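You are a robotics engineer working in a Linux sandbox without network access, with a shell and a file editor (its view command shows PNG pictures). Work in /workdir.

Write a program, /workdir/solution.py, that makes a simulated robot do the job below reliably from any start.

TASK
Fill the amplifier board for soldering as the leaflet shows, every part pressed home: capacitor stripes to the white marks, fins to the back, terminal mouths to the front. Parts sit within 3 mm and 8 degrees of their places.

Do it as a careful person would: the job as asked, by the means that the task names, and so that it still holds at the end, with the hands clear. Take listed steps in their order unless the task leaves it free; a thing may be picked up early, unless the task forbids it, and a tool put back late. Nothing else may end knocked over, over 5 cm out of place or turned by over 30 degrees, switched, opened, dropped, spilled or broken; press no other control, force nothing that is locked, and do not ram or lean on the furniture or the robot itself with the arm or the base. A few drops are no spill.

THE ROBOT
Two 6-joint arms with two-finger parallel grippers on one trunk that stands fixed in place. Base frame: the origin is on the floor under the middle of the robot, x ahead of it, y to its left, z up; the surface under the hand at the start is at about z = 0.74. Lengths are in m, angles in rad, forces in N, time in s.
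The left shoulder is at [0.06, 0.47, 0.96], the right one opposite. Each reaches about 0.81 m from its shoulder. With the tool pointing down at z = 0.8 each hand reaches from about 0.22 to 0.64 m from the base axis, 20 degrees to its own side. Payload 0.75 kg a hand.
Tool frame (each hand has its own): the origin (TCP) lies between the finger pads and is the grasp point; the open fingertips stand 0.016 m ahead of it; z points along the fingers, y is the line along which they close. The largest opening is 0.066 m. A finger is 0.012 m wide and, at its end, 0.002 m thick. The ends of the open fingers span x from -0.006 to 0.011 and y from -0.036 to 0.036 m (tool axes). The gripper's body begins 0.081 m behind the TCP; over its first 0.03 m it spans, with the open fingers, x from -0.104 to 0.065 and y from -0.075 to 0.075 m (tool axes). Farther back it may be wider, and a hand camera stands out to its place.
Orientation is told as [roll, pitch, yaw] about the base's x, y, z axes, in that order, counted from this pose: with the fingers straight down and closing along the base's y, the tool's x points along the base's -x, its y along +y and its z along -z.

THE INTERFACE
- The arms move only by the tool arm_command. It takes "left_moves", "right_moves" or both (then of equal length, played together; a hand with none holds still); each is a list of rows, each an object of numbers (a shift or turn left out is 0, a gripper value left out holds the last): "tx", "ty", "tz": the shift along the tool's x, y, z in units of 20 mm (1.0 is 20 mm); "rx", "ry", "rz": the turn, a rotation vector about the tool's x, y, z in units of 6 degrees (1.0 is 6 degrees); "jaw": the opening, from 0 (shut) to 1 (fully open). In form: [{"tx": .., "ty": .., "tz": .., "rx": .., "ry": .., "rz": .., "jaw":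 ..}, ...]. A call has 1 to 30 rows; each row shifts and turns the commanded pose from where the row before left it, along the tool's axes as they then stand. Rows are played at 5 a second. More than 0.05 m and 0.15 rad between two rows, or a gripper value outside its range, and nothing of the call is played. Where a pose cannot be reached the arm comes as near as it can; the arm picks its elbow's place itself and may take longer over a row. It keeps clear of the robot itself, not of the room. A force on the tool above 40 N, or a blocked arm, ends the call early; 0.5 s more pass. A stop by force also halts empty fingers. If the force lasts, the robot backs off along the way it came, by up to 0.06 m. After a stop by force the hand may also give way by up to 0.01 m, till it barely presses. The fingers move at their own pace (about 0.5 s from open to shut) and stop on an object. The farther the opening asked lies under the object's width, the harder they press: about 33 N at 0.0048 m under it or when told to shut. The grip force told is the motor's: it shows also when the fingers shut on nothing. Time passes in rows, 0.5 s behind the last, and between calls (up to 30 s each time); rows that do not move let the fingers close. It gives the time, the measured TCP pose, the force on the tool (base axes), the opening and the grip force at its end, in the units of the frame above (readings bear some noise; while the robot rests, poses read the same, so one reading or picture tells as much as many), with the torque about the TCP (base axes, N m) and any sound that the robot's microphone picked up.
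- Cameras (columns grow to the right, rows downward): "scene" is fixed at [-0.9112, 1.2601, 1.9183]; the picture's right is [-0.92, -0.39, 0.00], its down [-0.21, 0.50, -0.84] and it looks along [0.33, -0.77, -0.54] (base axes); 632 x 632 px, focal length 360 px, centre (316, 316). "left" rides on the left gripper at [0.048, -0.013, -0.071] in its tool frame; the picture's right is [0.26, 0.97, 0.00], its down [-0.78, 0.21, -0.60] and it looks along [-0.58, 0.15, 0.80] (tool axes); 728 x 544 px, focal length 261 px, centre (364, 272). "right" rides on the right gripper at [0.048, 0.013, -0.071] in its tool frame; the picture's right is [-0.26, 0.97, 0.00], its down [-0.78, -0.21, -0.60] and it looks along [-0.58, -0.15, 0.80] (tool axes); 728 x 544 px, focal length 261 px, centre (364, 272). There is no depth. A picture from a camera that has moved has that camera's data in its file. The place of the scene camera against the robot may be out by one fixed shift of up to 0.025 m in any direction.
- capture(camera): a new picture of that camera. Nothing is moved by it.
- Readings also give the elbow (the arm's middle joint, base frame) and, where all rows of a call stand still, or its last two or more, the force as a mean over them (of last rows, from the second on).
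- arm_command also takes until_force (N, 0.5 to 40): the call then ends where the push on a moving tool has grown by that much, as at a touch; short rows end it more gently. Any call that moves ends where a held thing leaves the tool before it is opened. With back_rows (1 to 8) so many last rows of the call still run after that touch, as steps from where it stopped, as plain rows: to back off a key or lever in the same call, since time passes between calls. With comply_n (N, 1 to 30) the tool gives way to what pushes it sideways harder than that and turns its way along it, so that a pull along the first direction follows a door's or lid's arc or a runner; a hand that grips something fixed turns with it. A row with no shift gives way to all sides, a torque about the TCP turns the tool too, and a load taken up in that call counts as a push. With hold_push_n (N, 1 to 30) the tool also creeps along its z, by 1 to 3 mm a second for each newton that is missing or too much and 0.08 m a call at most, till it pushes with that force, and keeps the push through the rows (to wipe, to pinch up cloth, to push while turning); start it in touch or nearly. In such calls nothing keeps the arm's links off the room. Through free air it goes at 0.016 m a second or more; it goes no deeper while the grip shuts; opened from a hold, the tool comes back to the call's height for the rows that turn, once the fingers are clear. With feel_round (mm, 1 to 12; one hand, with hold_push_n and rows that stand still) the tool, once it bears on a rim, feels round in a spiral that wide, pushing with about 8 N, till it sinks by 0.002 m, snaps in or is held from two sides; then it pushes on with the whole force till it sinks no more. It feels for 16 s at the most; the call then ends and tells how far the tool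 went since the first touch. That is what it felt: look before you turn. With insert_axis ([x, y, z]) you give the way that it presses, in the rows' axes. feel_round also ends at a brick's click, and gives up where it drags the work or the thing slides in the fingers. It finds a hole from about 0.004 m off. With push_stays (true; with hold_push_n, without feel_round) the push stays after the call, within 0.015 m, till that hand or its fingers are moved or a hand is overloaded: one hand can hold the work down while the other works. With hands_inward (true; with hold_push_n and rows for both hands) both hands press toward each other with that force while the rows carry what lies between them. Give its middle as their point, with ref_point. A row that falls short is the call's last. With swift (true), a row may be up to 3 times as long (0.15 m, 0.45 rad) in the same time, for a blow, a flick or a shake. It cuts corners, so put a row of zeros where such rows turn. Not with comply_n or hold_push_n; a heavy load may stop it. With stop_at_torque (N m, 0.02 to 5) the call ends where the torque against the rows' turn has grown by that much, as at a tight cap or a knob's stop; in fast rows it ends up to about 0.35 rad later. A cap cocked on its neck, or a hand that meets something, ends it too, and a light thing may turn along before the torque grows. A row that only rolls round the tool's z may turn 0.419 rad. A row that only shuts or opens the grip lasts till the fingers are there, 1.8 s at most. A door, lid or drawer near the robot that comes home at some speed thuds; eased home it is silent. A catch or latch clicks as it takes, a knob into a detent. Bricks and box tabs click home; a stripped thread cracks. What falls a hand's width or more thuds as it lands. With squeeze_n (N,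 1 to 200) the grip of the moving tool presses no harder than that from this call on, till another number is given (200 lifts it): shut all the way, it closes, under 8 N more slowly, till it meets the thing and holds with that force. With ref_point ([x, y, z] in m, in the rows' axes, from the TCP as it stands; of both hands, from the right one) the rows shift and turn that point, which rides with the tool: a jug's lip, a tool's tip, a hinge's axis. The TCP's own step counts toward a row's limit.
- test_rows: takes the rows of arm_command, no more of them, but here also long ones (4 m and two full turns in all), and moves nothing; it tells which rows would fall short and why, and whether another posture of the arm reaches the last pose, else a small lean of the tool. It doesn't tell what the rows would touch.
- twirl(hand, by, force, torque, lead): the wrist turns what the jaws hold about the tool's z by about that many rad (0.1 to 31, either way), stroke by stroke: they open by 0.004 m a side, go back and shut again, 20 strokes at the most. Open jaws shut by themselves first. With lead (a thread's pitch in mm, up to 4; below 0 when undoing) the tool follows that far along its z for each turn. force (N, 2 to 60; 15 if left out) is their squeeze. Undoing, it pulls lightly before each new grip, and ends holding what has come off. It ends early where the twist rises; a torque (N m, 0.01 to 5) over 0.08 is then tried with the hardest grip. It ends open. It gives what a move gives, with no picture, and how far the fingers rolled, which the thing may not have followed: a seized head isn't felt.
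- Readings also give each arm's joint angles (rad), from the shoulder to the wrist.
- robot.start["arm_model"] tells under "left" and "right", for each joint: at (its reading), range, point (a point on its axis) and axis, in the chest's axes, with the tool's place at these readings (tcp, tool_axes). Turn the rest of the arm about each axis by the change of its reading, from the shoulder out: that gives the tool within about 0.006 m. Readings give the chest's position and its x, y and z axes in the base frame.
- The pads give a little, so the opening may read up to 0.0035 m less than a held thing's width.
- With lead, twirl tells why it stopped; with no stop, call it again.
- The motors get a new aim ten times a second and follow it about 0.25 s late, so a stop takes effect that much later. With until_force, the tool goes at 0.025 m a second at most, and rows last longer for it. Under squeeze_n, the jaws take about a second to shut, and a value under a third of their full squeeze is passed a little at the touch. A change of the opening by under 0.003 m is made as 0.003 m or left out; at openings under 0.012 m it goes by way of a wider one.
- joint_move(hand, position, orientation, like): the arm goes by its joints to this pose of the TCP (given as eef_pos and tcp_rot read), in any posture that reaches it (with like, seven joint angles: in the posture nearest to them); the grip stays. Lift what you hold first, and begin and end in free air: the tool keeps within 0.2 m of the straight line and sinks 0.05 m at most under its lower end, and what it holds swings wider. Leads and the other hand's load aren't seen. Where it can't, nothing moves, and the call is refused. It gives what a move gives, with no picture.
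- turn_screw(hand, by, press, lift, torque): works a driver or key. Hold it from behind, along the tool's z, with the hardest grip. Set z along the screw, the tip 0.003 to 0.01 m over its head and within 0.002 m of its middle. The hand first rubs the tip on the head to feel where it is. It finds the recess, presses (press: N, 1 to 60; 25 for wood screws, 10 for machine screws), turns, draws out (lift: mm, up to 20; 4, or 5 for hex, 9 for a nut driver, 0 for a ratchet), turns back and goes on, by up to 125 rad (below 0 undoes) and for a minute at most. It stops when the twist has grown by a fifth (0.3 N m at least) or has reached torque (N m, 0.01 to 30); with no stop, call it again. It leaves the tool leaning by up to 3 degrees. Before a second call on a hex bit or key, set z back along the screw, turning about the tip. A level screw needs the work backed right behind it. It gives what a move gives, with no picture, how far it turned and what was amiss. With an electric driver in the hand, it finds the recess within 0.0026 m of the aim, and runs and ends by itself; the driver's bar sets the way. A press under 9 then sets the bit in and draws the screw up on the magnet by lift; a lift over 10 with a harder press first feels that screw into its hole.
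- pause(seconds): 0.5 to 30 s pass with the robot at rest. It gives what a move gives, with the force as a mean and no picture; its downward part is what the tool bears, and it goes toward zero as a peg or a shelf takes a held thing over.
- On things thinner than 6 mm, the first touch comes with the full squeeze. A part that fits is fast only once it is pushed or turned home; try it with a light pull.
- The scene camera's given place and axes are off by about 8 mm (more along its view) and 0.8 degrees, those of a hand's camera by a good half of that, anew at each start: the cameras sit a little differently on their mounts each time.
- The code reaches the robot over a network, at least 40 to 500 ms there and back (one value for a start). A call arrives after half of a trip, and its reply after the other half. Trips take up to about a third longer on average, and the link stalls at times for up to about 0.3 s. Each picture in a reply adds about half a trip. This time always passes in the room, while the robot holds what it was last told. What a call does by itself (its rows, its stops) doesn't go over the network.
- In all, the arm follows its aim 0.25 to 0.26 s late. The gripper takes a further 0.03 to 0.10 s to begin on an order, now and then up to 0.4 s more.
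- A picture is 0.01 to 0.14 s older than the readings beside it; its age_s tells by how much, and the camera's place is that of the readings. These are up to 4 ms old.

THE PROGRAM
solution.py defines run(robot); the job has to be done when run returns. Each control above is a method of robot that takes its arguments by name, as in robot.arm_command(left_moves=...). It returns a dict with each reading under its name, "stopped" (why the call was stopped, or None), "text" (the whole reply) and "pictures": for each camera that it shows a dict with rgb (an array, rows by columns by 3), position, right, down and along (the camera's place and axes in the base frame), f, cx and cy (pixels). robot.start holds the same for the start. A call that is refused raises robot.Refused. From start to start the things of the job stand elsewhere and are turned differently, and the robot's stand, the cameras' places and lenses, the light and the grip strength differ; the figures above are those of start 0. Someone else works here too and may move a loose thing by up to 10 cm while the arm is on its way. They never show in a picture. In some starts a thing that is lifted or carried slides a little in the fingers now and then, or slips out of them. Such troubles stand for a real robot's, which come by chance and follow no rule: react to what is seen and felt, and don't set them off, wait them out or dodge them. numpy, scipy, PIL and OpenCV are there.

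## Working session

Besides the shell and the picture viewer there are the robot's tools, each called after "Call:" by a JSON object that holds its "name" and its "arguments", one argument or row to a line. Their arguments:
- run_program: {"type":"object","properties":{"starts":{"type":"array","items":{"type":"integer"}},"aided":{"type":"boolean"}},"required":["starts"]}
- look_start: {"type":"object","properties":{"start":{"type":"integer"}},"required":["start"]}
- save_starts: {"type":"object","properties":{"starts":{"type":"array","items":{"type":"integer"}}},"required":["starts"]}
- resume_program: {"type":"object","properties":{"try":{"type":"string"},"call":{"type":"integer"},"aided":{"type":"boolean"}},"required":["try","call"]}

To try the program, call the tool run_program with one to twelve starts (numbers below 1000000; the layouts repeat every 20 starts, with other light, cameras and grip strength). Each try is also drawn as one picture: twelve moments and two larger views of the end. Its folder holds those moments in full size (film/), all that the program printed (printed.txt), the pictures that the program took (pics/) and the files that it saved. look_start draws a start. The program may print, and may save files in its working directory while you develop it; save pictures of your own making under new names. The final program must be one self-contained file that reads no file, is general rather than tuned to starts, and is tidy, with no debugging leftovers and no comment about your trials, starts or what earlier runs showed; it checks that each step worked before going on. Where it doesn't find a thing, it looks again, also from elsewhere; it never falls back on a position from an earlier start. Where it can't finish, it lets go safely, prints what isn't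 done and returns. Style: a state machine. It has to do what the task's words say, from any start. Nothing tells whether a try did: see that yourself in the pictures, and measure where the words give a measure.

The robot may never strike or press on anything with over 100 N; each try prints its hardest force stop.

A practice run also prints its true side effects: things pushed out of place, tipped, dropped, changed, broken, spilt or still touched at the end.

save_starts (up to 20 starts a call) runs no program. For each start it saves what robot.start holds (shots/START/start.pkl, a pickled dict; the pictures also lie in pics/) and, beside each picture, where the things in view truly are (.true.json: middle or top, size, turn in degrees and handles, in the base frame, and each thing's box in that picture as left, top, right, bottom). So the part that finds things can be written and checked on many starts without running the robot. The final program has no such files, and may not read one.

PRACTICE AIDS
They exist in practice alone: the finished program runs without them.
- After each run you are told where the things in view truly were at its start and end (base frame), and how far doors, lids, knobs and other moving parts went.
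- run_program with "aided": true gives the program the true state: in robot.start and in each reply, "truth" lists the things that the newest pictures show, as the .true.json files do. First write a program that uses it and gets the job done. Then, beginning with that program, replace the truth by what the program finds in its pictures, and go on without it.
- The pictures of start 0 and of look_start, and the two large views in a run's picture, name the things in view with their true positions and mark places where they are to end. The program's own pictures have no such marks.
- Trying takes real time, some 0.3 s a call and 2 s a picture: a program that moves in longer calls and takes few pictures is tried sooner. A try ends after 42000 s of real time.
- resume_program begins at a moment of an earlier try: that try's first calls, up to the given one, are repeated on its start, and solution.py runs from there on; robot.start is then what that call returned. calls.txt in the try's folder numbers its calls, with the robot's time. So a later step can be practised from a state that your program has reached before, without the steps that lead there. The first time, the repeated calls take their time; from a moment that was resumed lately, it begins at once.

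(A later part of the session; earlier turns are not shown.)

```bash
cd /workdir/dev && cat src/20_edges.py
```

```text
# ---------------------------------------------------------------- fitting shapes to pictures

STEP, LINE, ANY = 0, 1, 2      # an edge that is brighter inside, a thin bright line, any change of colour


class View:
    """A picture with the pose of its camera and a mask of the pixels that may be used."""

    def __init__(self, picture, camera):
        self.rgb = picture["rgb"].astype(np.float32)
        self.f = picture["f"]
        self.centre = np.array([picture["cx"], picture["cy"]]) - 0.5
        self.camera = camera
        self.free = np.ones(self.rgb.shape[:2], bool)
        self.fits = []

    def project(self, points):
        local = apply(inv(self.camera), points)
        depth = np.maximum(local[..., 2:], 1e-4)
        return self.centre + self.f * local[..., :2] / depth, local[..., 2]

    def usable(self, points, margin=3):
        pixels, depth = self.project(points)
        height, width = self.free.shape
        inside = (depth > 0.01) & (pixels > margin).all(-1) & (pixels < (width - 1 - margin, height - 1 - margin)).all(-1)
        index = np.rint(pixels * inside[..., None]).astype(int)
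        return inside & self.free[index[..., 1], index[..., 0]]

    def colours(self, pixels):
        grid = pixels.astype(np.float32).reshape(len(pixels), -1, 2)
        return cv2.remap(self.rgb, grid, None, cv2.INTER_LINEAR, borderMode=cv2.BORDER_REPLICATE).reshape(pixels.shape[:-1] + (3,))


def edge_points(points, along, inward, kind, mix=(1, 1, 1)):
    """Rows of: point, direction, inner side, colour mix that shows the edge, kind."""
    rows = np.empty((len(points), 13))
    rows[:, 0:3], rows[:, 3:6], rows[:, 6:9], rows[:, 9:12], rows[:, 12] = points, along, inward, unit(np.array(mix, float)), kind
    return rows


def segment(start, end, inward, kind, mix=(1, 1, 1), pitch=1.5 * MM):
    start, end = np.array(start, float), np.array(end, float)
    count = max(1, int(round(np.linalg.norm(end - start) / pitch)) - 1)
    share = (np.arange(count) + 1) / (count + 1)
    return edge_points(start + share[:, None] * (end - start), unit(end - start), inward, kind, mix)


def arc(centre, radius, kind, mix=(1, 1, 1), span=(0, 2 * np.pi), pitch=1.5 * MM):
    count = max(4, int(radius * (span[1] - span[0]) / pitch))
    angle = span[0] + (np.arange(count) + 0.5) / count * (span[1] - span[0])
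    outward = np.c_[np.cos(angle), np.sin(angle), np.zeros(count)]
    return edge_points(centre + radius * outward, np.cross(EZ, outward), -outward, kind, mix)


def rectangle(centre, size, kind, mix=(1, 1, 1), pitch=1.5 * MM):
    a, b = EX * size[0] / 2, EY * size[1] / 2
    return np.vstack([segment(centre + p - q, centre + p + q, -unit(p), kind, mix, pitch)
                      for p, q in ((a, b), (-a, b), (b, a), (-b, a))])


def carried(frame, edges):
    result = edges.copy()
    result[:, 0:3] = apply(frame, edges[:, 0:3])
    result[:, 3:6] = edges[:, 3:6] @ frame[:3, :3].T
    result[:, 6:9] = edges[:, 6:9] @ frame[:3, :3].T
    return result


class Box:
    """An upright box between two corners."""

    def __init__(self, low, high):
        self.low, self.high = np.minimum(low, high) * MM, np.maximum(low, high) * MM
        self.height = self.high[2]

    def distance(self, points):
        beyond = np.maximum(self.low - points, points - self.high)
        return np.linalg.norm(np.maximum(beyond, 0), axis=1) + np.minimum(beyond.max(1), 0)

    def hides(self, eye, points, grow):
        ray = points - eye
        ray = np.where(np.abs(ray) < 1e-9, 1e-9, ray)
        a, b = (self.low - grow - eye) / ray, (self.high + grow - eye) / ray
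        near, far = np.minimum(a, b).max(1), np.maximum(a, b).min(1)
        return (near < far) & (near < 1) & (far > 0)

    def edges(self, eye, kind=ANY, mix=(1, 1, 1), creases=True, pitch=1.5 * MM):
        rows, corner = [np.empty((0, 13))], (self.low, self.high)
        for along in range(3):
            i, j = (along + 1) % 3, (along + 2) % 3
            for si, sj in ((0, 0), (0, 1), (1, 0), (1, 1)):
                start = self.low.copy()
                start[i], start[j] = corner[si][i], corner[sj][j]
                end = start.copy()
                end[along] = self.high[along]
                facing = int((eye[i] > start[i]) == si) + int((eye[j] > start[j]) == sj)
                inward = np.eye(3)[i] * (1 - 2 * si) + np.eye(3)[j] * (1 - 2 * sj)
                if facing == 1:
                    rows.append(segment(start, end, inward, kind, mix, pitch))
                elif facing == 2 and creases:
                    rows.append(segment(start, end, np.eye(3)[i] * (1 - 2 * si) - np.eye(3)[j] * (1 - 2 * sj), ANY, pitch=pitch))
        return np.vstack(rows)


class Rod:
    """An upright cylinder."""

    def __init__(self, radius, bottom, top, x=0.0, y=0.0):
        self.radius, self.bottom, self.top, self.axis = radius * MM, bottom * MM, top * MM, np.array([x, y, 0.0]) * MM
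        self.height = self.top

    def distance(self, points):
        beyond = np.c_[np.hypot(*(points - self.axis)[:, :2].T) - self.radius, np.maximum(self.bottom - points[:, 2], points[:, 2] - self.top)]
        return np.linalg.norm(np.maximum(beyond, 0), axis=1) + np.minimum(beyond.max(1), 0)

    def hides(self, eye, points, grow):
        ray, start = points - eye, eye - self.axis
        a, b = (ray[:, :2] ** 2).sum(1) + 1e-12, ray[:, :2] @ start[:2]
        root = b * b - a * (start[:2] @ start[:2] - max(self.radius + grow, 0) ** 2)
        half = np.sqrt(np.maximum(root, 0))
        rise = np.where(np.abs(ray[:, 2]) < 1e-9, 1e-9, ray[:, 2])
        p, q = (self.bottom - grow - eye[2]) / rise, (self.top + grow - eye[2]) / rise
        near, far = np.maximum((-b - half) / a, np.minimum(p, q)), np.minimum((half - b) / a, np.maximum(p, q))
        return (root > 0) & (near < far) & (near < 1) & (far > 0)

    def edges(self, eye, kind=ANY, mix=(1, 1, 1), creases=True, pitch=1.5 * MM):
        toward = eye - self.axis
        facing = np.arctan2(toward[1], toward[0])
        half = np.arccos(min(1.0, self.radius / np.linalg.norm(toward[:2])))
        near, far = (facing - half, facing + half), (facing + half, facing - half + 2 * np.pi)
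        rows = []
        for side in near:
            outward = np.array([np.cos(side), np.sin(side), 0])
            foot = self.axis + self.radius * outward
            rows.append(segment(foot + self.bottom * EZ, foot + self.top * EZ, -outward, kind, mix, pitch))
        for height, up in ((self.top, 1), (self.bottom, -1)):
            centre = self.axis + height * EZ
            if (eye[2] - height) * up > 0:
                rows.append(arc(centre, self.radius, kind, mix, far, pitch))
                if creases:
                    rows.append(arc(centre, self.radius, ANY, span=near, pitch=pitch))
            else:
                rim = arc(centre, self.radius, kind, mix, near, pitch)
                rim[:, 6:9] = -up * EZ
                rows.append(rim)
        return np.vstack(rows)


class Roll:
    """A cylinder that lies along y at some height."""

    def __init__(self, radius, start, end, height):
        self.rod, self.frame = Rod(radius, start, end), pose(height * MM * EZ, rot(-EX * np.pi / 2))
        self.back, self.height = inv(self.frame), (height + radius) * MM

    def distance(self, points):
        return self.rod.distance(apply(self.back, points))

    def hides(self, eye, points, grow):
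        return self.rod.hides(apply(self.back, eye), apply(self.back, points), grow)

    def edges(self, eye, **style):
        return carried(self.frame, self.rod.edges(apply(self.back, eye), **style))


def unhidden(eye, points, bodies, grow):
    """Which points the eye sees past the bodies, which are pairs of a pose and a list of solids."""
    seen = np.ones(len(points), bool)
    for frame, solids in bodies:
        back = inv(frame)
        local_eye, local = apply(back, eye), apply(back, points)
        for solid in solids:
            seen &= ~solid.hides(local_eye, local, grow)
    return seen


class Profiles:
    """How strongly the picture shows each edge point's kind of edge, along the normal through that point."""
    FINE = 0.5      # pixels from one sample to the next

    def __init__(self, view, edges, pivot, reach, thin=2.5):
        pixels, depth = view.project(edges[:, 0:3])
        tangent = unit(view.project(edges[:, 0:3] + 1e-4 * edges[:, 3:6])[0] - pixels)
        normal = np.c_[-tangent[:, 1], tangent[:, 0]]
        inner = view.project(edges[:, 0:3] + 1e-4 * edges[:, 6:9])[0] - pixels
        normal *= np.where((inner * normal).sum(1) < 0, -1, 1)[:, None]
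        cell = np.c_[np.floor(pixels / thin), np.abs(normal[:, 0]) > 0.7]
        self.index = keep = np.sort(np.unique(cell, axis=0, return_index=True)[1])
        edges, pixels, depth, tangent, normal = edges[keep], pixels[keep], depth[keep], tangent[keep], normal[keep]
        self.edges, self.pixels, self.normal = edges, pixels, normal

        slope = np.c_[normal, -(normal * (pixels - view.centre)).sum(1) / view.f] * (view.f / depth)[:, None]
        slope = slope @ view.camera[:3, :3].T
        self.jacobian = np.c_[slope, np.cross(edges[:, 0:3] - pivot, slope)]

        self.half = int(reach / self.FINE)
        offsets = np.arange(-self.half - 8, self.half + 9) * self.FINE
        line = pixels[:, None] + offsets[None, :, None] * normal[:, None]
        colour = sum(view.colours(line + side * tangent[:, None]) for side in (-1, 0, 1)) / 3
        gain = 130 / (40 + ndimage.maximum_filter1d(ndimage.uniform_filter1d(colour.max(2), 5, axis=1), 13, axis=1))
        mixed = (colour * edges[:, None, 9:12]).sum(2)
        step = 2 * ndimage.gaussian_filter1d(mixed, 1.6, axis=1, order=1)
        ridge = -5 * ndimage.gaussian_filter1d(mixed, 1.8, axis=1, order=2)
        change = 2 * np.linalg.norm(ndimage.gaussian_filter1d(colour, 1.6, axis=1, order=1), axis=2)
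        kind = edges[:, 12:13]
        self.raw = np.where(kind == STEP, step, np.where(kind == LINE, ridge, change))[:, 8:-8]
        level = np.maximum(self.raw, 0) * np.minimum(gain[:, 8:-8], 1.5)
        self.strength = level ** 2 / (level ** 2 + 6.0 ** 2)
        middle = self.raw[:, 1:-1]
        self.peak = np.pad((middle > self.raw[:, :-2]) & (middle >= self.raw[:, 2:]), ((0, 0), (1, 1)))
        self.peak &= self.raw > 0.45 * ndimage.maximum_filter1d(self.raw, 9, axis=1)

    def score(self, steps, blur):
        """For each step of the shape, how well its edges then lie on edges of the picture."""
        peaks = self.strength * self.peak
        field = np.minimum(ndimage.gaussian_filter1d(peaks, blur / self.FINE, axis=1, mode="constant") * 2.5 * blur / self.FINE, 1)
        field = np.pad(field - field.mean(1, keepdims=True), ((0, 0), (1, 1))).astype(np.float32)
        index = np.rint((self.jacobian / self.FINE).astype(np.float32) @ steps.T.astype(np.float32)).astype(np.int32)
        return np.take_along_axis(field, np.clip(index + self.half + 1, 0, 2 * self.half + 2), axis=1).sum(0)

    def match(self, step, width):
        """The offset of the edge that each point belongs to, and its weight."""
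        expected = self.jacobian @ step
        offsets = np.arange(-self.half, self.half + 1) * self.FINE
        merit = self.strength * self.peak / (1 + ((offsets - expected[:, None]) / width) ** 2) ** 2
        best = np.clip(merit.argmax(1), 1, 2 * self.half - 1)
        rows = np.arange(len(best))
        a, b, c = (self.raw[rows, best + k] for k in (-1, 0, 1))
        found = offsets[best] + self.FINE * np.clip(0.5 * (a - c) / np.minimum(a - 2 * b + c, -1e-6), -0.5, 0.5)
        return found, self.strength[rows, best] * self.peak[rows, best] / (1 + ((found - expected) / width) ** 2) ** 2


class Fit:
    """A pose fitted to pictures, its covariance, the number of edge points in view, and the share of them that agree."""
    CHANCE = 0.3

    def __init__(self, frame, covariance, count=0, agreement=0.0):
        self.frame, self.covariance, self.count, self.agreement = frame, covariance, count, agreement
        self.evidence = count * (agreement - self.CHANCE)


def fit_pose(views, outline, prior, covariance, noise=0.6, start=None):
    """Fit a shape's pose. outline(view, frame) gives the edge points that the view would show of it."""
    random = np.random.default_rng(0)
    information = np.linalg.inv(covariance)
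    frame = prior if start is None else start
    for stage, reach in enumerate((None, 7, 4, 3)):
        sets = [(view, outline(view, frame)) for view in views]
        sets = [(view, edges) for view, edges in sets if len(edges) > 3]
        if not sets:
            return Fit(prior, covariance)
        step, scatter = np.zeros(6), np.linalg.cholesky(covariance)
        if stage == 0:
            reach = max(np.percentile(np.linalg.norm(Profiles(view, edges[::5], frame[:3, 3], 1).jacobian @ scatter, axis=1), 70)
                        for view, edges in sets) * 3
            reach = float(np.clip(reach, 5, 45))
        profiles = [Profiles(view, edges, frame[:3, 3], reach, 2.5 if stage else 4.0) for view, edges in sets]
        offset = difference(frame, prior)
        if stage == 0:
            step = search(profiles, scatter, information, offset, reach, random)
        for width in ((2.5, 1.5, 1.0, 1.0), (1.5, 1.0, 0.8), (1.0, 0.7, 0.7), (0.7, 0.7))[stage]:
            normal, pull, weights = information.copy(), -information @ offset, []
            for each in profiles:
                found, weight = each.match(step, width)
                normal += each.jacobian.T @ (each.jacobian * weight[:, None]) / noise ** 2
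                pull += each.jacobian.T @ (found * weight) / noise ** 2
                weights.append(weight)
            step = np.linalg.solve(normal, pull)
        frame = nudged(frame, step)
        weights = np.concatenate(weights)
        result = Fit(frame, np.linalg.inv(normal), len(weights), weights.mean())
    return result


def search(profiles, scatter, information, offset, reach, random):
    """The best of many random steps, drawn ever closer around the best ones so far."""
    steps = np.vstack([np.zeros(6), random.standard_normal((1500, 6)) @ scatter.T])
    blur = reach / 7
    while True:
        merit = sum(each.score(steps, max(blur, 1.0)) for each in profiles)
        merit -= np.einsum("ij,jk,ik->i", steps + offset, information, steps + offset) * 0.5
        best = steps[np.argsort(-merit)[:25]]
        if blur < 0.8:
            return best[0]
        blur *= 0.65
        shape = np.linalg.cholesky(0.3 * np.cov(best.T) + scatter @ scatter.T * (0.5 * blur / reach) ** 2)
        steps = np.vstack([best, np.repeat(best, 30, axis=0) + random.standard_normal((750, 6)) @ shape.T])
```

```bash
cd /workdir/dev && cat src/30_things.py
```

```text
# ---------------------------------------------------------------- the things of the job (sizes in mm)

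BENCH = 0.74
WHITE, DARK = (1, 0.3, 1), (-1, -1, -1)
GREEN, BLUE, PINK = range(3)
FINE = 0.8 * MM
PIN_LENGTH = 7 * MM
HALF_TURN = pose(axes=rot(np.pi * EZ))


def mm(*values):
    return np.array(values, float) * MM


def patch(centre, u, v, mix):
    """The rim of a rectangle with the half sides u and v."""
    return np.vstack([segment(centre + p - q, centre + p + q, -unit(p), STEP, mix, FINE) for p, q in ((u, v), (-u, v), (v, u), (-v, u))])


class Kind:
    """A kind of part. Its frame lies at its seat, between the pins, with the axes that it has on the finished board.

    marks are pairs of a surface's normal and edges on that surface; a polar part fits only one way round.
    holds tell how the fingers may close on it: the hand's heading in degrees, the middle, the width, and a cost.
    """

    def __init__(self, name, pins, solids, marks=(), polar=True, holds=None):
        self.name, self.pins, self.solids, self.marks, self.polar = name, mm(*pins), solids, marks, polar
        body = solids[0]
        self.round = isinstance(body, Rod)
        self.height = max(solid.height for solid in solids)
        if holds is None and self.round:
            holds = [(heading, (0, 0), 2 * body.radius / MM, 0) for heading in range(0, 180, 10)]
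        elif holds is None:
            depth, width = (body.high - body.low)[:2] / MM
            holds = [(0, (0, 0), width, 3), (90, (0, 0), depth, 0)]
            holds += [(side * np.arctan2(depth, width) / DEG, (0, 0), np.hypot(depth, width), 15) for side in (-1, 1)]
        self.holds = holds

    def outline(self, eye):
        """The edges that an eye in the part's frame sees."""
        rows = [solid.edges(eye, pitch=FINE, creases=not (self.round and self.polar)) for solid in self.solids]
        rows += [edges for normal, edges in self.marks if unit(eye - edges[0, 0:3]) @ normal > 0.33]
        rows = np.vstack(rows)
        return rows[unhidden(eye, rows[:, 0:3], [(np.eye(4), self.solids)], -0.4 * MM)]


def capacitor(name, pitch, radius, height, lid):
    top, stripe, bright = mm(0, 0, height + 0.15), 33 * DEG, (1, 1, 0.5)
    marks = [(EZ, arc(top, lid * MM, STEP, bright, (np.pi / 2 + 0.7, 2.5 * np.pi - 0.7), FINE))]
    for side in (-1, 1):
        outward = np.array([side * np.sin(stripe), np.cos(stripe), 0])
        inward, spoke = side * np.cross(EZ, outward), unit(np.array([1.0, side, 0])) * 0.87 * lid * MM
        marks += [(EZ, segment(top + outward * lid * MM, top + outward * (radius - 0.6) * MM, inward, STEP, bright, FINE)),
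                  (outward, segment((outward * radius + 2 * EZ) * MM, (outward * radius + (height - 1) * EZ) * MM, inward, STEP, bright, FINE)),
                  (EZ, segment(top - spoke, top + spoke, np.cross(EZ, spoke), LINE, DARK, FINE))]
    return Kind(name, (pitch / 2, -pitch / 2), [Rod(radius - 0.07, 0.4, height - 0.02 * height)], marks)


def block(depth, width, height):
    return Box((-depth / 2, -width / 2, 0), (depth / 2, width / 2, height))


FUSE = Kind("fuse", (), [Roll(4.95, 9.6, 18.9, 5), Roll(4.95, -18.9, -9.6, 5), Roll(4.7, -9.6, 9.6, 5)], polar=False,
            holds=[(90, (0, 0), 9.5, 0)])
TERMINAL = Kind("terminal block", (5, -5), [block(12.8, 19.4, 19)],
                [(EZ, arc(mm(0, y, 19.7), 2.55 * MM, STEP, (1, 0.7, 0), pitch=FINE)) for y in (5, -5)]
                + [(-EX, patch(mm(-6.4, y, 6), mm(0, 3.2, 0), mm(0, 0, 3.6), (0, -0.3, -1))) for y in (5, -5)])
RELAY = Kind("relay", (11, -4, -11), [block(12.5, 28.6, 25.1)], [(EZ, patch(mm(0, 11.6, 25.1), mm(5, 0, 0), mm(0, 1.5, 0), DARK))])
RECTIFIER = Kind("rectifier", (12.5, 2.5, -5, -12.5), [Box((-2.8, -15, 0), (2.8, 11, 21)), Box((-2.8, 11, 0), (2.8, 15, 17))],
                 holds=[(90, (0, 0), 5.6, 0), (0, (0, 0), 30, 10)])
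COIL = Kind("coil", (6, -6), [Rod(8.85, 0, 21.1)], polar=False)
RESISTOR = Kind("resistor", (4.5, -4.5), [block(9.85, 13.8, 26)], polar=False)
SLIM = capacitor("slim capacitor", 5.5, 6.5, 24, 4.25)
MEDIUM = capacitor("medium capacitor", 7.5, 9, 32.1, 5.9)
TRANSISTOR = Kind("transistor", (5.5, 0, -5.5), [Box((2.2, -11.9, 0), (13.4, 11.9, 32.2)), Box((-2.5, -7.75, 0), (2.2, 7.75, 21.3))],
                  holds=[(0, (4.5, 0), 23.8, 3), (90, (5.45, 0), 15.9, 0)]
                  + [(side * heading, (x, -side * y), width, 15) for side in (-1, 1) for heading, x, y, width in ((25, 7.8, 0, 26.3), (41, 6.6, 1, 25.3))])
BIG = capacitor("big capacitor", 10, 14.95, 42, 9.9)
PINNED = (TERMINAL, RELAY, RECTIFIER, COIL, RESISTOR, SLIM, MEDIUM, TRANSISTOR, BIG)

# The leaflet's steps, each with its places on the amplifier board.
LEAFLET = (
    ((FUSE, -43, 113), (FUSE, -43, 62)),
    ((TERMINAL, -43, -82), (TERMINAL, -43, -117)),
    ((RELAY, 43, -112), (RECTIFIER, 0, 110)),
    ((COIL, 0, -108), (COIL, -43, -47)),
    ((RESISTOR, 0, -3), (RESISTOR, 0, 28), (RESISTOR, 0, -34), (RESISTOR, 0, -65)),
    ((SLIM, 0, 62), (SLIM, -43, -15)),
    ((MEDIUM, 43, 23), (MEDIUM, -43, 18)),
    ((TRANSISTOR, 41, -20), (TRANSISTOR, 41, -64)),
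    ((BIG, 43, 66), (BIG, 43, 113)),
)
FUSE_SEAT = 4.5     # height of the clips' seats over the board


def print_of(kind, centre):
    """The white print and the holes of one place."""
    boxes = {FUSE: (17.7, 45.7), TERMINAL: (15.6, 22.5), RELAY: (15.7, 31.6), RECTIFIER: (8.6, 32.5), RESISTOR: (12.6, 16.6)}
    rings = {COIL: 10.75, SLIM: 8.25, MEDIUM: 10.75, BIG: 16.75}
    halved = kind.round and kind.polar
    if kind in boxes:
        rows = [rectangle(centre, mm(*boxes[kind]), LINE, WHITE)]
    elif halved:
        radius = rings[kind] * MM
        rows = [arc(centre, radius, LINE, WHITE, (np.pi + 0.1, 2 * np.pi - 0.1)), arc(centre, radius + 0.4 * MM, STEP, WHITE, (0, np.pi))]
        rows += [segment(centre + side * radius * EX, centre + side * mm(2.5, 0, 0), EY, STEP, WHITE) for side in (-1, 1)]
    elif kind.round:
        rows = [arc(centre, rings[kind] * MM, LINE, WHITE)]
    else:
        rows = [rectangle(centre + mm(9.05, 0, 0), mm(10.2, 27.5), STEP, WHITE), segment(centre + mm(-4.3, -13.3, 0), centre + mm(-4.3, 13.3, 0), EX, LINE, WHITE)]
        rows += [segment(centre + mm(-4.3, y, 0), centre + mm(3.9, y, 0), EY, LINE, WHITE) for y in (-13.3, 13.3)]
    for y in kind.pins:
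        rows.append(arc(centre + y * EY, 0.9 * MM, STEP, DARK))
        if y < 0 or not halved:
            rows.append(arc(centre + y * EY, 2.4 * MM, STEP, WHITE, pitch=2.5 * MM))
    return np.vstack(rows)


class Board:
    """The amplifier board in its holder; the frame lies on its top, on the middle row."""
    LEVEL = BENCH + 51.8 * MM
    PATCHES = ((GREEN, (-90, -165), (90, 165), -1), (GREEN, (-65, -140), (65, 140), 1))
    solids = [Box((-64, -140, -6), (66, 140, -0.6))] + [Box((-42, side * 134, -40), (44, side * 162, 4)) for side in (-1, 1)]
    solids += [Box((-50.5, y + side * 10.5, 0), (-35.5, y + side * 21.5, 14.5)) for kind, _, y in LEAFLET[0] for side in (-1, 1)]
    edges = np.vstack([print_of(kind, mm(x, y, 0)) for step in LEAFLET for kind, x, y in step]
                      + [segment(mm(65.8, -138, 0), mm(65.8, 138, 0), -EX, STEP, (0, 1, -1), 4 * MM)])

    @classmethod
    def outline(cls, eye):
        return cls.edges


class Tray:
    """The blue job board with its slotted strips and the fuses' cradles; the frame lies on the middle of its top."""
    LEVEL = BENCH + 12 * MM
    SIZE = mm(309, 798.6)
    ROWS, SLOT, TOP = (-75, 0, 75), (185, 375), 12.5
    CRADLES, CRADLE_SEAT = ((-105, 45), (-105, -45)), 6.4
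    PATCHES = ((BLUE, (-185, -430), (185, 430), -0.5), (BLUE, (-155, -400), (155, 400), 0.3), (PINK, (-155, -400), (155, 400), -1),
               *((PINK, (x - 15, side * 280 - 95), (x + 15, side * 280 + 95), 3) for x in ROWS for side in (-1, 1)))
    strips = [Box((x - 15, side * 185, 0), (x + 15, side * 375, 12.5)) for x in ROWS for side in (-1, 1)]
    posts = [Box((x + a * 5.5, y + b * 11.4, 0), (x + a * 10, y + b * 18.6, 11)) for x, y in CRADLES for a in (-1, 1) for b in (-1, 1)]
    solids = strips + posts + [Box((-155, -400, -12), (155, 400, -0.6))]
    surroundings = [Box((-400, -900, -60), (400, 900, -12)), Box((200, -260, -12), (400, 260, 330))]       # the bench and the leaflet
    edges = np.vstack([rectangle(np.zeros(3), SIZE, STEP, (-1, 0, 1), 5 * MM), rectangle(np.zeros(3), SIZE - 12.4 * MM, LINE, (1, 1, 0), 5 * MM)]
                      + [segment(mm(x + a * 1.42, side * 186, 12.5), mm(x + a * 1.42, side * 374, 12.5), a * EX, STEP, (1, 0.5, 0.5), 3 * MM)
                         for x in ROWS for side in (-1, 1) for a in (-1, 1)])

    @classmethod
    def outline(cls, eye):
        return np.vstack([cls.edges] + [strip.edges(eye, STEP, (1, 0, -0.7), pitch=2.5 * MM) for strip in cls.strips])


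def skin(corners, pitch):
    """Points spread over the hull of some corners."""
    points = []
    for a, b, c in corners[ConvexHull(corners).simplices]:
        count = int(np.ceil(2 * np.linalg.norm([a - b, b - c, c - a], axis=1).max() / pitch))
        points += [a + (b - a) * i / count + (c - a) * j / count for i in range(count + 1) for j in range(count + 1 - i)]
    points = np.vstack([corners, points])
    return points[np.unique(np.floor(points / pitch), axis=0, return_index=True)[1]]


def corners_of(low, high):
    return np.array([(x, y, z) for x in (low[0], high[0]) for y in (low[1], high[1]) for z in (low[2], high[2])]) * MM


class Hand:
    """The gripper in its tool frame. A finger's y counts outward from half the opening."""
    OPENING, PAD = 66 * MM, mm(2.5, 0, 12)
    FINGER = np.array([(-1.5, 0, 15.5), (6.5, 0.3, 17), (-1.5, 2, 15.5), (6.5, 2.2, 17), (-23.5, 6, -45), (-26, 7, -54), (-22, 7.5, -59), (17.6, 7.8, -59),
                       (25.2, 7.2, -52), (23.8, 6.4, -44.5), (16.6, 27.7, -58.4), (21.9, 21.1, -41.1), (25.2, 25.6, -44.9), (16.9, 21, -29),
                       (-16.9, 21, -29), (-24, 26, -50)]) * MM
    LINES = (((-1.35, -0.11, 14.8), (-23.3, 6.04, -45.3), (1, 0, -0.3)), ((7.6, 1.0, 16.8), (16.9, 21.0, -29.0), (-1, -0.5, -0.3)))
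    FINGER_SKIN = np.vstack([FINGER[:4], skin(FINGER, 4 * MM)])
    BODY = np.vstack([skin(corners_of(*box), 10 * MM) for box in (((-25, -77, -110), (25, 77, -74)), ((-105, -29, -146), (30, 29, -98)),
                                                                  ((-30, -30, -215), (32, 30, -146)))])
    CAMERA = skin(corners_of((-9, -9, -19), (9, 9, 0)), 4 * MM)

    @classmethod
    def points(cls, gap, mount):
        """Points on the surface of the whole hand."""
        fingers = [(cls.FINGER_SKIN + gap / 2 * EY) * (1, side, 1) for side in (-1, 1)]
        return np.vstack(fingers + [cls.BODY, apply(mount, cls.CAMERA)])

    @classmethod
    def fingers(cls, gap):
        return [(cls.FINGER + gap / 2 * EY) * (1, side, 1) for side in (-1, 1)]

    @classmethod
    def outline(cls, gap):
        return np.vstack([segment((mm(*start) + gap / 2 * EY) * (1, side, 1), (mm(*end) + gap / 2 * EY) * (1, side, 1),
                                  np.multiply(inward, (1, side, 1)), STEP, DARK, MM) for start, end, inward in cls.LINES for side in (-1, 1)])
```

```bash
cd /workdir/dev && cat src/40_arm.py
```

```text
# ---------------------------------------------------------------- arms

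JOINTS = [0, 1, 3, 4, 5, 6]     # the readings hold one joint that the arm hasn't
DOWN = np.diag([-1.0, 1.0, -1.0])


def cross_matrix(vector):
    return np.array([[0, -vector[2], vector[1]], [vector[2], 0, -vector[0]], [-vector[1], vector[0], 0]])


def lever(offset):
    """Turns the step of a frame into the step of a frame that is fixed to it at this offset."""
    result = np.eye(6)
    result[:3, 3:] = -cross_matrix(offset)
    return result


def both(axes):
    return np.kron(np.eye(2), axes)


class Chain:
    """An arm's joints as its model tells them."""

    def __init__(self, model, chest):
        self.zero, self.range = np.array(model["at"])[JOINTS], np.array(model["range"])[JOINTS]
        self.points, self.axes = np.array(model["point"])[JOINTS] + chest, unit(np.array(model["axis"])[JOINTS])
        self.tool = pose(model["tcp"] + chest, Rotation.from_matrix(np.array(model["tool_axes"]).T).as_matrix())

    def forward(self, joints):
        """The tool's pose and its Jacobian."""
        turn, shift, axes, points = np.eye(3), np.zeros(3), np.empty((6, 3)), np.empty((6, 3))
        for i in range(6):
            axes[i], points[i] = turn @ self.axes[i], turn @ self.points[i] + shift
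            turn = turn @ rot(self.axes[i] * (joints[i] - self.zero[i]))
            shift = points[i] - turn @ self.points[i]
        tool = pose(shift, turn) @ self.tool
        return tool, np.vstack([np.cross(axes, tool[:3, 3] - points).T, axes.T])

    def posture(self, tool):
        """The joints for a pose, with the elbow up and the wrist bent down; None where it is out of reach."""
        shoulder, elbow, wrist = self.points[[1, 2, 4]]
        upper, fore, hand = (np.linalg.norm(link) for link in (elbow - shoulder, wrist - elbow, self.tool[:3, 3] - wrist))
        reach = apply(tool, -hand * EZ) - shoulder
        cosine = (reach @ reach - upper ** 2 - fore ** 2) / (2 * upper * fore)
        if abs(cosine) > 0.999:
            return None
        ahead, bend = np.cross(self.axes[1], EZ), np.arccos(cosine)
        first, second = (np.arctan2(link @ ahead, link[2]) for link in (elbow - shoulder, wrist - elbow))
        slope = np.arctan2(np.hypot(*reach[:2]), reach[2]) - np.arctan2(fore * np.sin(bend), upper + fore * cosine)
        mirror = np.sign(self.axes[0, 2])
        arm = self.zero[:3] + (mirror * np.arctan2(np.cross(ahead, reach)[2], ahead @ reach), slope - first, bend - second + first)
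        rest = self.forward(np.r_[arm, 0, 0, 0])[0][:3, :3].T @ tool[:3, :3]
        return np.r_[arm, Rotation.from_matrix(rest).as_euler("ZYZ") * (mirror, 1, mirror)]

    def inverse(self, tool, joints):
        """The joints for a pose, found from joints nearby; None where it is out of reach."""
        joints = np.array(joints, float)
        for _ in range(40):
            reached, jacobian = self.forward(joints)
            error = difference(tool, reached)
            if np.abs(error).max() < 1e-6:
                return joints
            step = np.linalg.solve(jacobian.T @ jacobian + 1e-7 * np.eye(6), jacobian.T @ error)
            joints += step * min(1, 0.3 / np.abs(step).max())
        return None


class Sighting:
    """What a picture told of a thing's pose in the camera's frame, as a step about the eye.

    predict() gives that pose as the calibration has it, and how the calibration's state moves it.
    """

    def __init__(self, predict, noise, frame, information, pull=0.0):
        self.predict, self.noise, self.frame, self.information, self.pull = predict, noise, frame, information, pull

    def linearised(self):
        predicted, slope = self.predict()
        return slope, self.pull + self.information @ difference(self.frame @ inv(predicted), np.eye(4))


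class Calibration:
    """A Kalman filter for what the readings don't tell.

    For each arm: the joints' offsets, their sag, the step of its base and that of its camera; then the steps of the tray and the board.
    """
    OFFSET, SAG, BASE, MOUNT, SIZE = slice(0, 6), slice(6, 9), slice(9, 15), slice(15, 21), 21
    TRAY, BOARD = slice(42, 48), slice(48, 54)

    def __init__(self):
        arm = np.r_[[0.035] * 6, [0.012] * 3, [6 * MM] * 3, [0.01] * 3, [6 * MM] * 3, [0.55 * DEG] * 3]
        fixture = np.r_[40 * MM, 40 * MM, 0.3 * MM, 0.002, 0.002, 6 * DEG]
        self.prior = np.diag(np.r_[arm, arm, fixture, fixture] ** 2)
        heights = [self.TRAY.start + 2, self.BOARD.start + 2]
        self.prior[np.ix_(heights, heights)] += (8 * MM) ** 2
        self.state, self.covariance = np.zeros(54), self.prior.copy()
        self.first_sightings = []       # kept and solved anew as a whole, until the calibration is settled

    def expected(self, slope, noise):
        return slope @ self.covariance @ slope.T + noise

    def doubt(self, first, deviations):
        index = first + np.arange(len(deviations))
        self.covariance[index, index] += np.square(deviations)

    def update(self, slope, noise, information, pull):
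        gain = self.covariance @ slope.T @ np.linalg.inv(np.eye(6) + information @ self.expected(slope, noise))
        self.state = self.state + gain @ pull
        covariance = self.covariance - gain @ information @ slope @ self.covariance
        self.covariance = (covariance + covariance.T) / 2

    def learn(self, sighting):
        if self.first_sightings is None:
            slope, pull = sighting.linearised()
            self.update(slope, sighting.noise, sighting.information, pull)
        else:
            self.first_sightings.append(sighting)
            self.solve()

    def solve(self):
        for _ in range(3):
            point, terms = self.state, [(sighting, *sighting.linearised()) for sighting in self.first_sightings]
            self.state, self.covariance = np.zeros(len(point)), self.prior
            for sighting, slope, pull in terms:
                self.update(slope, 4 * sighting.noise, sighting.information, pull + sighting.information @ slope @ (point - self.state))

    def settle(self):
        """From now on follow the sightings one by one, measuring from the tray where it is."""
        self.first_sightings = None
        self.update(np.eye(len(self.state))[self.TRAY], spread(0.1 * MM, 2e-4), 1e12 * np.eye(6), np.zeros(6))


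class Arm:
    """One arm: its readings, where its tool truly is, and moves that allow for the play in its joints."""
    PLAY = np.array([5.5, 15.0, 4.0, 3.0, 2.5, 4.0]) * 1e-3       # half the dead band of each joint
    DROOP = np.array([0.0, -14.0, 8.0, 0.0, -6.0, 0.0]) * 1e-3    # aim minus reading in the middle of that band
    STIFFNESS = np.array([78.0, 230.0, 200.0, 52.0, 80.0, 10.0])     # N m per rad

    def __init__(self, robot, name, calibration):
        self.robot, self.name, self.calibration = robot, name, calibration
        self.side = 1 if name == "left" else -1
        self.first = 0 if name == "left" else Calibration.SIZE
        start = robot.start
        self.chain = Chain(start["arm_model"][name], np.array(start["chest position"]))
        self.shoulder = self.chain.points[1]
        self.read(start)
        self.told_mount = inv(self.told) @ camera_pose(start["pictures"][name])
        self.aim, self.last_look = self.joints.copy(), self.joints.copy()
        self.lead = np.array([self.DROOP - self.PLAY, self.DROOP + self.PLAY])     # aim minus reading on the way down and up
        self.jaw = 1.0

    def read(self, reply):
        self.told = pose(reply[self.name + "_eef_pos"], Rotation.from_euler("xyz", reply[self.name + "_tcp_rot"]).as_matrix() @ DOWN)
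        rough = np.array(reply[self.name + "_joint angles"])[JOINTS]
        exact = self.chain.inverse(self.told, rough)
        self.joints = exact if exact is not None and np.abs(exact - rough).max() < 0.02 else rough
        self.gap, self.squeeze = reply[self.name + "_finger_gap"], reply[self.name + "_finger_force"]
        self.force = np.array(reply.get(self.name + "_mean force", reply[self.name + "_ft_force"]))

    # where things truly are

    def part(self, piece):
        return self.calibration.state[self.first:self.first + Calibration.SIZE][piece]

    def base(self):
        return nudged(pose(self.shoulder), self.part(Calibration.BASE)) @ pose(-self.shoulder)

    def sag(self, joints):
        """How each joint's sag moves it; it grows with the reach beyond that joint."""
        result = np.zeros((6, 3))
        result[[1, 2, 4], [0, 1, 2]] = self.chain.forward(joints)[1][2, [1, 2, 4]] / 0.5 + (1.0, 0.7, 0.1)
        return result

    def bend(self, joints):
        return self.part(Calibration.OFFSET) + self.sag(joints) @ self.part(Calibration.SAG)

    def tool_at(self, joints):
        return self.base() @ self.chain.forward(joints + self.bend(joints))[0]

    def joints_for(self, tool, near):
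        true = self.chain.inverse(inv(self.base()) @ tool, near + self.bend(near))
        return None if true is None else true - self.bend(true)

    def posture(self, tool, spare=None):
        """The joints for a true pose. With a spare for the shoulder, only such as leave room for corrections."""
        true = self.chain.posture(inv(self.base()) @ tool)
        if true is None:
            return None
        joints = true - self.bend(true)
        room = ((0, 0, 0.28, 0, 1.9, 0), (0, 0, 0, 0, 0, 0)) if spare is None else ((0.1, 0.1, 0.5, 0.1, 2.1, 0.1), (-0.1, -spare, -0.3, -0.1, -0.1, -0.1))
        low, high = self.chain.range.T + room
        return joints if (joints > low).all() and (joints < high).all() and (spare is None or true[2] > 0.56) else None

    @property
    def tool(self):
        return self.tool_at(self.joints)

    frame = tool

    @property
    def mount(self):
        return nudged(self.told_mount, self.part(Calibration.MOUNT))

    def camera_at(self, joints):
        """The camera's pose, and how the calibration's state moves it."""
        tool, jacobian = self.chain.forward(joints + self.bend(joints))
        base, mount = self.base(), self.mount
        camera = base @ tool @ mount
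        turning = both(base[:3, :3]) @ lever(tool[:3, :3] @ mount[:3, 3]) @ jacobian
        slope = np.zeros((6, len(self.calibration.state)))
        slope[:, self.first:self.first + Calibration.SIZE] = np.c_[
            turning, turning @ self.sag(joints), lever(camera[:3, 3] - apply(base, self.shoulder)), both((base @ tool)[:3, :3])]
        return camera, slope

    def seen_from_camera(self):
        """The tool's pose in the camera's frame, and how the calibration's state moves it."""
        slope = np.zeros((6, len(self.calibration.state)))
        slope[:, self.first:self.first + Calibration.SIZE][:, Calibration.MOUNT] = -both(self.mount[:3, :3].T)
        return inv(self.mount), slope

    # moving

    def play(self, aims, jaw=None, still=0, **options):
        """Send the joints' aims as rows. Returns the last reply."""
        last, rows = self.chain.forward(self.aim)[0], []
        for aim in aims:
            new = self.chain.forward(aim)[0]
            step = difference(new, last)
            count = int(np.ceil(max(np.linalg.norm(step[:3]) / 0.049, np.linalg.norm(step[3:]) / 0.147, 1e-9)))
            for _ in range(count):
                local = both(last[:3, :3].T) @ step / count
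                rows.append(dict(zip(("tx", "ty", "tz", "rx", "ry", "rz"), map(float, np.r_[local[:3] / 0.02, local[3:] / (6 * DEG)]))))
                last = nudged(last, step / count)
            self.aim = aim
        rows += [{"tx": 0.0} for _ in range(still)]
        if jaw is not None:
            rows[0]["jaw"] = self.jaw = float(np.clip(jaw, 0, 1))
        for first in range(0, len(rows), 30):
            reply = self.robot.arm_command(**{self.name + "_moves": rows[first:first + 30]}, **options)
            self.read(reply)
            if reply["stopped"] or "out of reach" in reply["text"]:
                self.aim = self.joints.copy()
                return reply
        return reply

    def follow(self, path, jaw=None, learn=True, **options):
        """Go through a list of joint readings, each joint's aim leading by its play."""
        lead, anchor, way, aims = np.clip(self.aim - self.joints, *self.lead), self.joints, np.zeros(6), []
        for joints in path:
            moved = np.abs(joints - anchor) > 0.0006
            way = np.where(moved, np.sign(joints - anchor), way)
            anchor = np.where(moved, joints, anchor)
            lead = np.where(way > 0, self.lead[1], np.where(way < 0, self.lead[0], lead))
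            aims.append(joints + lead)
        reply = self.play(aims, jaw, **options)
        if learn and not reply["stopped"]:
            miss = np.clip(path[-1] - self.joints, -0.012, 0.012) * np.abs(way)
            self.lead += miss * np.array([np.where(way < 0, 0.4, 0.15), np.where(way > 0, 0.4, 0.15)])
            middle, half = self.lead.mean(0), np.clip((self.lead[1] - self.lead[0]) / 2, 0.3 * self.PLAY, 1.7 * self.PLAY)
            self.lead = np.array([middle - half, middle + half])
        return reply

    def press(self, shift, force, point, rows=1):
        """Aim at the tool's pose moved by a shift, and beyond it by what the joints give under a force at a point."""
        tool, jacobian = self.chain.forward(self.joints + self.bend(self.joints))
        jacobian = lever(point - self.tool[:3, 3]) @ jacobian
        motion = np.linalg.solve(jacobian.T @ jacobian + np.diag([0, 1, 1, 0, 0, 0]) * 1e-3, jacobian[:3].T @ shift)
        torque = jacobian[:3].T @ force
        way = np.clip((motion + torque / self.STIFFNESS) / (2 * self.PLAY), -1, 1)
        way[1] = np.sign(torque[1])
        aim = self.joints + motion + self.lead.mean(0) + way * (self.lead[1] - self.lead[0]) / 2 + torque / self.STIFFNESS
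        aim = np.clip(aim, self.chain.range[:, 0] + 0.01, self.chain.range[:, 1] - 0.01)
        return self.play([self.aim + (aim - self.aim) * (i + 1) / rows for i in range(rows)])

    def line(self, goal, stride=0.02):
        """The joints along the straight line to a pose of the tool; None where it leaves the arm's reach."""
        start, joints, path = self.tool, self.joints, []
        step = difference(goal, start)
        count = int(np.ceil(max(np.linalg.norm(step[:3]) / stride, np.linalg.norm(step[3:]) / 0.1, 1e-9)))
        for i in range(1, count + 1):
            joints = self.joints_for(nudged(start, step * i / count), joints)
            if joints is None:
                return None
            path.append(joints)
        return path

    def sweep(self, start, goal):
        """The joints along the straight line in their own space."""
        step = difference(self.tool_at(goal), self.tool_at(start))
        count = int(np.ceil(max(np.linalg.norm(step[:3]) / 0.035, np.abs(goal - start).max() / 0.12, np.linalg.norm(step[3:]) / 0.12, 1e-9)))
        return [start + (goal - start) * i / count for i in range(1, count + 1)]


def camera_pose(picture):
    return pose(picture["position"], Rotation.from_matrix(np.array([picture["right"], picture["down"], picture["along"]]).T).as_matrix())
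```

```bash
cd /workdir/dev && cat src/50_sight.py
```

```text
# ---------------------------------------------------------------- seeing

READING_NOISE, FINGER_NOISE = spread(0.2 * MM, 0.8e-3), spread(0.3 * MM, 0.2 * DEG)
STANDING = spread(mm(0.6, 1.5, 0.3), np.array([0.7, 0.7, 2.5]) * DEG)     # how well the pose of a part in its slot is known


def tints(rgb):
    """How clearly colours are the board's green, the tray's blue and the strips' pink, each from 0 to 1."""
    red, green, blue = np.moveaxis(rgb / (rgb.sum(-1, keepdims=True) + 30), -1, 0)
    excess = (green - np.maximum(red, blue) - 0.02, blue - np.maximum(red, green) - 0.02, np.minimum(red - green - 0.04, blue - green + 0.065))
    return np.clip(np.array(excess) / 0.04, 0, 1)


def find_by_colour(view, shape):
    """The rough pose of a flat shape whose front faces the robot, or None where too little of it shows."""
    cell, half = 4 * MM, 120
    xs, ys = np.arange(0.15, 0.95, cell), np.arange(-0.75, 0.75, cell)
    plane = np.stack([*np.meshgrid(xs, ys, indexing="ij"), np.full((len(xs), len(ys)), shape.LEVEL)], -1)
    maps = (np.vstack([tints(view.colours(view.project(plane)[0])), np.ones((1, len(xs), len(ys)))]) * view.usable(plane)).astype(np.float32)
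    model = np.zeros((4, 2 * half + 1, 2 * half + 1), np.float32)
    for tint, low, high, weight in shape.PATCHES:
        (x0, y0), (x1, y1) = np.rint(mm(low, high) / cell).astype(int) + half
        model[tint, x0:x1 + 1, y0:y1 + 1] = weight
    best, found = 0.08 * np.maximum(model, 0).sum(), None
    model[3] = -0.3 * np.maximum(model, 0).sum(0)       # what is in view and lacks its colour counts against a pose
    for yaw in range(-60, 61, 3):
        turn = cv2.getRotationMatrix2D((half, half), yaw, 1)
        score = sum(cv2.filter2D(seen, -1, cv2.warpAffine(wanted, turn, wanted.shape), borderType=cv2.BORDER_CONSTANT)
                    for seen, wanted in zip(maps, model) if wanted.any())
        if score.max() > best:
            best, found = score.max(), pose(plane[np.unravel_index(score.argmax(), score.shape)], rot(yaw * DEG * EZ))
    return found


class Fixture:
    """The tray or the amplifier board: a rough pose, and a step from it that the calibration holds."""

    def __init__(self, shape, calibration, columns):
        self.shape, self.calibration, self.columns = shape, calibration, columns
        self.rough, self.lost = None, True

    @property
    def frame(self):
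        return nudged(self.rough, self.calibration.state[self.columns])

    def doubt(self, shift, turn):
        """It may have slid by about this much."""
        self.calibration.doubt(self.columns.start, (shift, shift, 0, 0, 0, turn))

    def restart(self, rough):
        self.rough = rough
        self.calibration.state[self.columns.start + np.array([0, 1, 5])] = 0
        self.doubt(40 * MM, 6 * DEG)

    def seen_from(self, arm, joints):
        """Its pose in a camera's frame, and how the calibration's state moves it."""
        camera, slope = arm.camera_at(joints)
        slope = -slope
        slope[:, self.columns] = lever(camera[:3, 3] - self.frame[:3, 3])
        return inv(camera) @ self.frame, both(camera[:3, :3].T) @ slope


class Part:
    """A part, with its pose relative to its holder: the tray, an arm or the board."""

    def __init__(self, kind, holder, where):
        self.kind = kind
        self.give(holder, where)

    def give(self, holder, where):
        self.holder, self.relative = holder, inv(holder.frame) @ where

    @property
    def where(self):
        return self.holder.frame @ self.relative


class Scene:
    """What is known of the bench, and the looks that keep it up to date."""

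    def __init__(self, robot):
        self.robot, self.calibration = robot, Calibration()
        self.arms = [Arm(robot, name, self.calibration) for name in ("left", "right")]
        self.tray, self.board = Fixture(Tray, self.calibration, Calibration.TRAY), Fixture(Board, self.calibration, Calibration.BOARD)
        self.parts = []
        self.scans = []

    def fixtures(self):
        return [(fixture.frame, fixture.shape.solids) for fixture in (self.tray, self.board) if fixture.rough is not None]

    def bodies(self, without=None):
        return [(part.where, part.kind.solids) for part in self.parts if part is not without]

    def obstacles(self, without=None):
        around = [] if self.tray.rough is None else [(self.tray.frame, Tray.surroundings)]
        return self.bodies(without) + self.fixtures() + around

    def snapshot(self, arm, fingers=False):
        """Take a picture with this hand's camera and mask the fingers in it. The fingers can tell how the camera sits on the hand."""
        view = View(self.robot.capture(camera=arm.name)["pictures"][arm.name], np.eye(4))
        self.calibration.doubt(arm.first, 2e-4 + 2e-3 * np.abs(arm.joints - arm.last_look))
        arm.last_look = arm.joints
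        if fingers:
            self.sight(view, arm.seen_from_camera, FINGER_NOISE, Hand.outline(arm.gap), 40, 0.7, 12)
        mask = np.zeros(view.free.shape, np.uint8)
        for finger in Hand.fingers(arm.gap):
            pixels = view.project(apply(inv(arm.mount), finger))[0]
            cv2.fillConvexPoly(mask, cv2.convexHull(np.clip(pixels, -3000, 3000).astype(np.int32)), 1)
        view.free = cv2.dilate(mask, np.ones((7, 7), np.uint8)) == 0
        return view

    def sight(self, view, predict, noise, edges, fewest=100, needed=0.45, tries=1):
        """Fit a thing's edges and learn from that. Returns whether they fit, or None where too few are in view."""
        def outline(view, step):
            rows = carried(step @ predicted, edges)
            return rows[view.usable(rows[:, 0:3])]

        view.camera = np.eye(4)
        predicted, slope = predict()
        covariance = 2 * self.calibration.expected(slope, 2 * noise)
        fit = fit_pose([view], outline, np.eye(4), covariance)
        for step in np.random.default_rng(0).multivariate_normal(np.zeros(6), covariance / 2, tries - 1):
            if fit.agreement < needed + 0.1:
                fit = max(fit, fit_pose([view], outline, np.eye(4), covariance, start=nudged(np.eye(4), step)), key=lambda each: each.evidence)
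        view.fits.append(fit)
        if fit.count < fewest:
            return None
        if fit.agreement > needed:
            known = np.linalg.inv(covariance)
            self.calibration.learn(Sighting(predict, noise, fit.frame @ predicted, np.linalg.inv(fit.covariance) - known, known @ difference(fit.frame, np.eye(4))))
        return fit.agreement > needed

    def sight_fixture(self, arm, view, fixture):
        frame, eye = fixture.frame, (arm.tool @ arm.mount)[:3, 3]
        edges = fixture.shape.outline(apply(inv(frame), eye))
        edges = edges[np.linalg.norm(apply(frame, edges[:, 0:3]) - eye, axis=1) < 0.45]
        points = apply(frame, edges[:, 0:3])
        edges = edges[unhidden(eye, points, self.fixtures(), -0.2 * MM) & unhidden(eye, points, self.bodies(), 0.7 * MM)]
        fits = self.sight(view, partial(fixture.seen_from, arm, arm.joints), READING_NOISE, edges)
        view.camera = arm.tool @ arm.mount
        return fits

    def look(self, arm, fingers=False):
        """Take a picture and learn from the fixtures in it. Returns the view."""
        view = self.snapshot(arm, fingers)
        at_strips = abs(apply(inv(self.tray.frame), arm.tool[:3, 3])[1]) > 0.16
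        near, far = (self.tray, self.board) if at_strips else (self.board, self.tray)
        self.sight_fixture(arm, view, far)
        fits = self.sight_fixture(arm, view, near)
        if fits is False:
            near.doubt(6 * MM, 2 * DEG)
            fits = self.sight_fixture(arm, view, near)
        near.lost = fits is False
        return view

    def survey(self, arm):
        """Find both fixtures by their colours from high up. Returns whether their edges confirm it."""
        view, calibration = self.snapshot(arm, fingers=True), self.calibration
        for fixture in (self.tray, self.board):
            view.camera = arm.tool @ arm.mount
            rough = find_by_colour(view, fixture.shape)
            if rough is None:
                return False
            if fixture.rough is None or fixture.lost and calibration.first_sightings is None:
                fixture.restart(rough)
            seen, turn = inv(view.camera) @ rough, both(view.camera[:3, :3].T)
            doubt = turn @ spread(10 * MM, np.array([4, 4, 2.5]) * DEG) @ turn.T
            doubt[:3, :3] += np.outer(seen[:3, 3], seen[:3, 3]) * 0.08 ** 2
            doubt = lever(-seen[:3, 3]) @ doubt @ lever(-seen[:3, 3]).T
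            calibration.learn(Sighting(partial(fixture.seen_from, arm, arm.joints), READING_NOISE, seen, np.linalg.inv(doubt)))
            fixture.lost = not self.sight_fixture(arm, view, fixture)
        return not (self.tray.lost or self.board.lost)

    def outline_of(self, kind, others):
        def outline(view, frame):
            eye = view.camera[:3, 3]
            edges = carried(frame, kind.outline(apply(inv(frame), eye)))
            edges = edges[view.usable(edges[:, 0:3])]
            return edges[unhidden(eye, edges[:, 0:3], others, -0.5 * MM)]

        return outline

    def fit_part(self, views, kind, prior, covariance, without=None):
        """Fit a part's pose; the covariance is in the part's own axes."""
        others = [body for body in self.bodies(without) if np.linalg.norm(body[0][:3, 3] - prior[:3, 3]) < 0.09] + self.fixtures()
        turn = both(prior[:3, :3])
        return fit_pose(views, self.outline_of(kind, others), prior, turn @ covariance @ turn.T)

    def fit_either_way(self, views, kind, prior, covariance, without=None):
        """The fits of a part as it is thought to stand and turned half round, the better one first."""
        fits = [self.fit_part(views, kind, start, covariance, without) for start in (prior, prior @ HALF_TURN)[:1 + kind.polar]]
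        return sorted(fits, key=lambda fit: -fit.evidence)

    def scan(self, views, seat, kinds):
        """The kind and the fit of the likeliest part within 8 mm of a seat, along its slot; None where there is none."""
        frame = self.tray.frame @ pose(seat)
        views = sorted((view for view in views if view.usable(apply(frame, corners_of((-8, -15, 0), (8, 15, 25)))).mean() > 0.7),
                       key=lambda view: np.linalg.norm(view.camera[:3, 3] - apply(frame, mm(-70, 0, 90))))[:3]
        steps = np.outer(np.arange(-8, 8.1, 0.5) * MM, np.r_[frame[:3, 1], 0, 0, 0])
        guesses = []
        for kind in kinds:
            for start in (frame, frame @ HALF_TURN)[:1 + (kind is TRANSISTOR)]:
                outlines = [(view, self.outline_of(kind, [])(view, start)) for view in views[:2]]
                score = sum(Profiles(view, edges, frame[:3, 3], 24).score(steps, 1.0) for view, edges in outlines if len(edges) > 3)
                start = nudged(start, steps[np.argmax(score)])
                if views and not self.bare(views, kind, start):
                    guesses.append((np.max(score), kind, start))
        guesses.sort(key=lambda guess: -guess[0])
        fits = [(kind, self.fit_either_way(views, kind, start, STANDING)[0]) for _, kind, start in guesses[:3]]
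        self.scans.append((seat, fits))
        return max((pair for pair in fits if pair[1].evidence > 0), key=lambda pair: pair[1].evidence, default=None)

    @staticmethod
    def bare(views, kind, frame):
        """Whether all views show the strip's pink where the middle of this part would be."""
        points = apply(frame, kind.height / 2 * EZ + np.mgrid[-2:3:2, -3:4:3, 0:1].reshape(3, -1).T * MM)
        return all(tints(view.colours(view.project(points)[0]))[PINK].mean() > 0.55 for view in views if view.usable(points).all())

    def take_stock(self, views, side):
        """Add the parts that the views show on this side of the tray and that aren't known yet."""
        found = [self.scan(views, mm(x, y, Tray.CRADLE_SEAT), [FUSE]) for x, y in Tray.CRADLES if y * side > 0]
        found += [self.scan(views, mm(x, side * y, Tray.TOP), PINNED) for x in Tray.ROWS for y in np.arange(Tray.SLOT[0] + 11, Tray.SLOT[1], 14)]
        for kind, fit in sorted(filter(None, found), key=lambda pair: -pair[1].evidence):
            if fit.agreement > 0.36 and clearance(apply(fit.frame, [kind.height / 2 * EZ]), self.bodies()) > 8 * MM:
                self.parts.append(Part(kind, self.tray, fit.frame))
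                self.parts[-1].fit = fit
```

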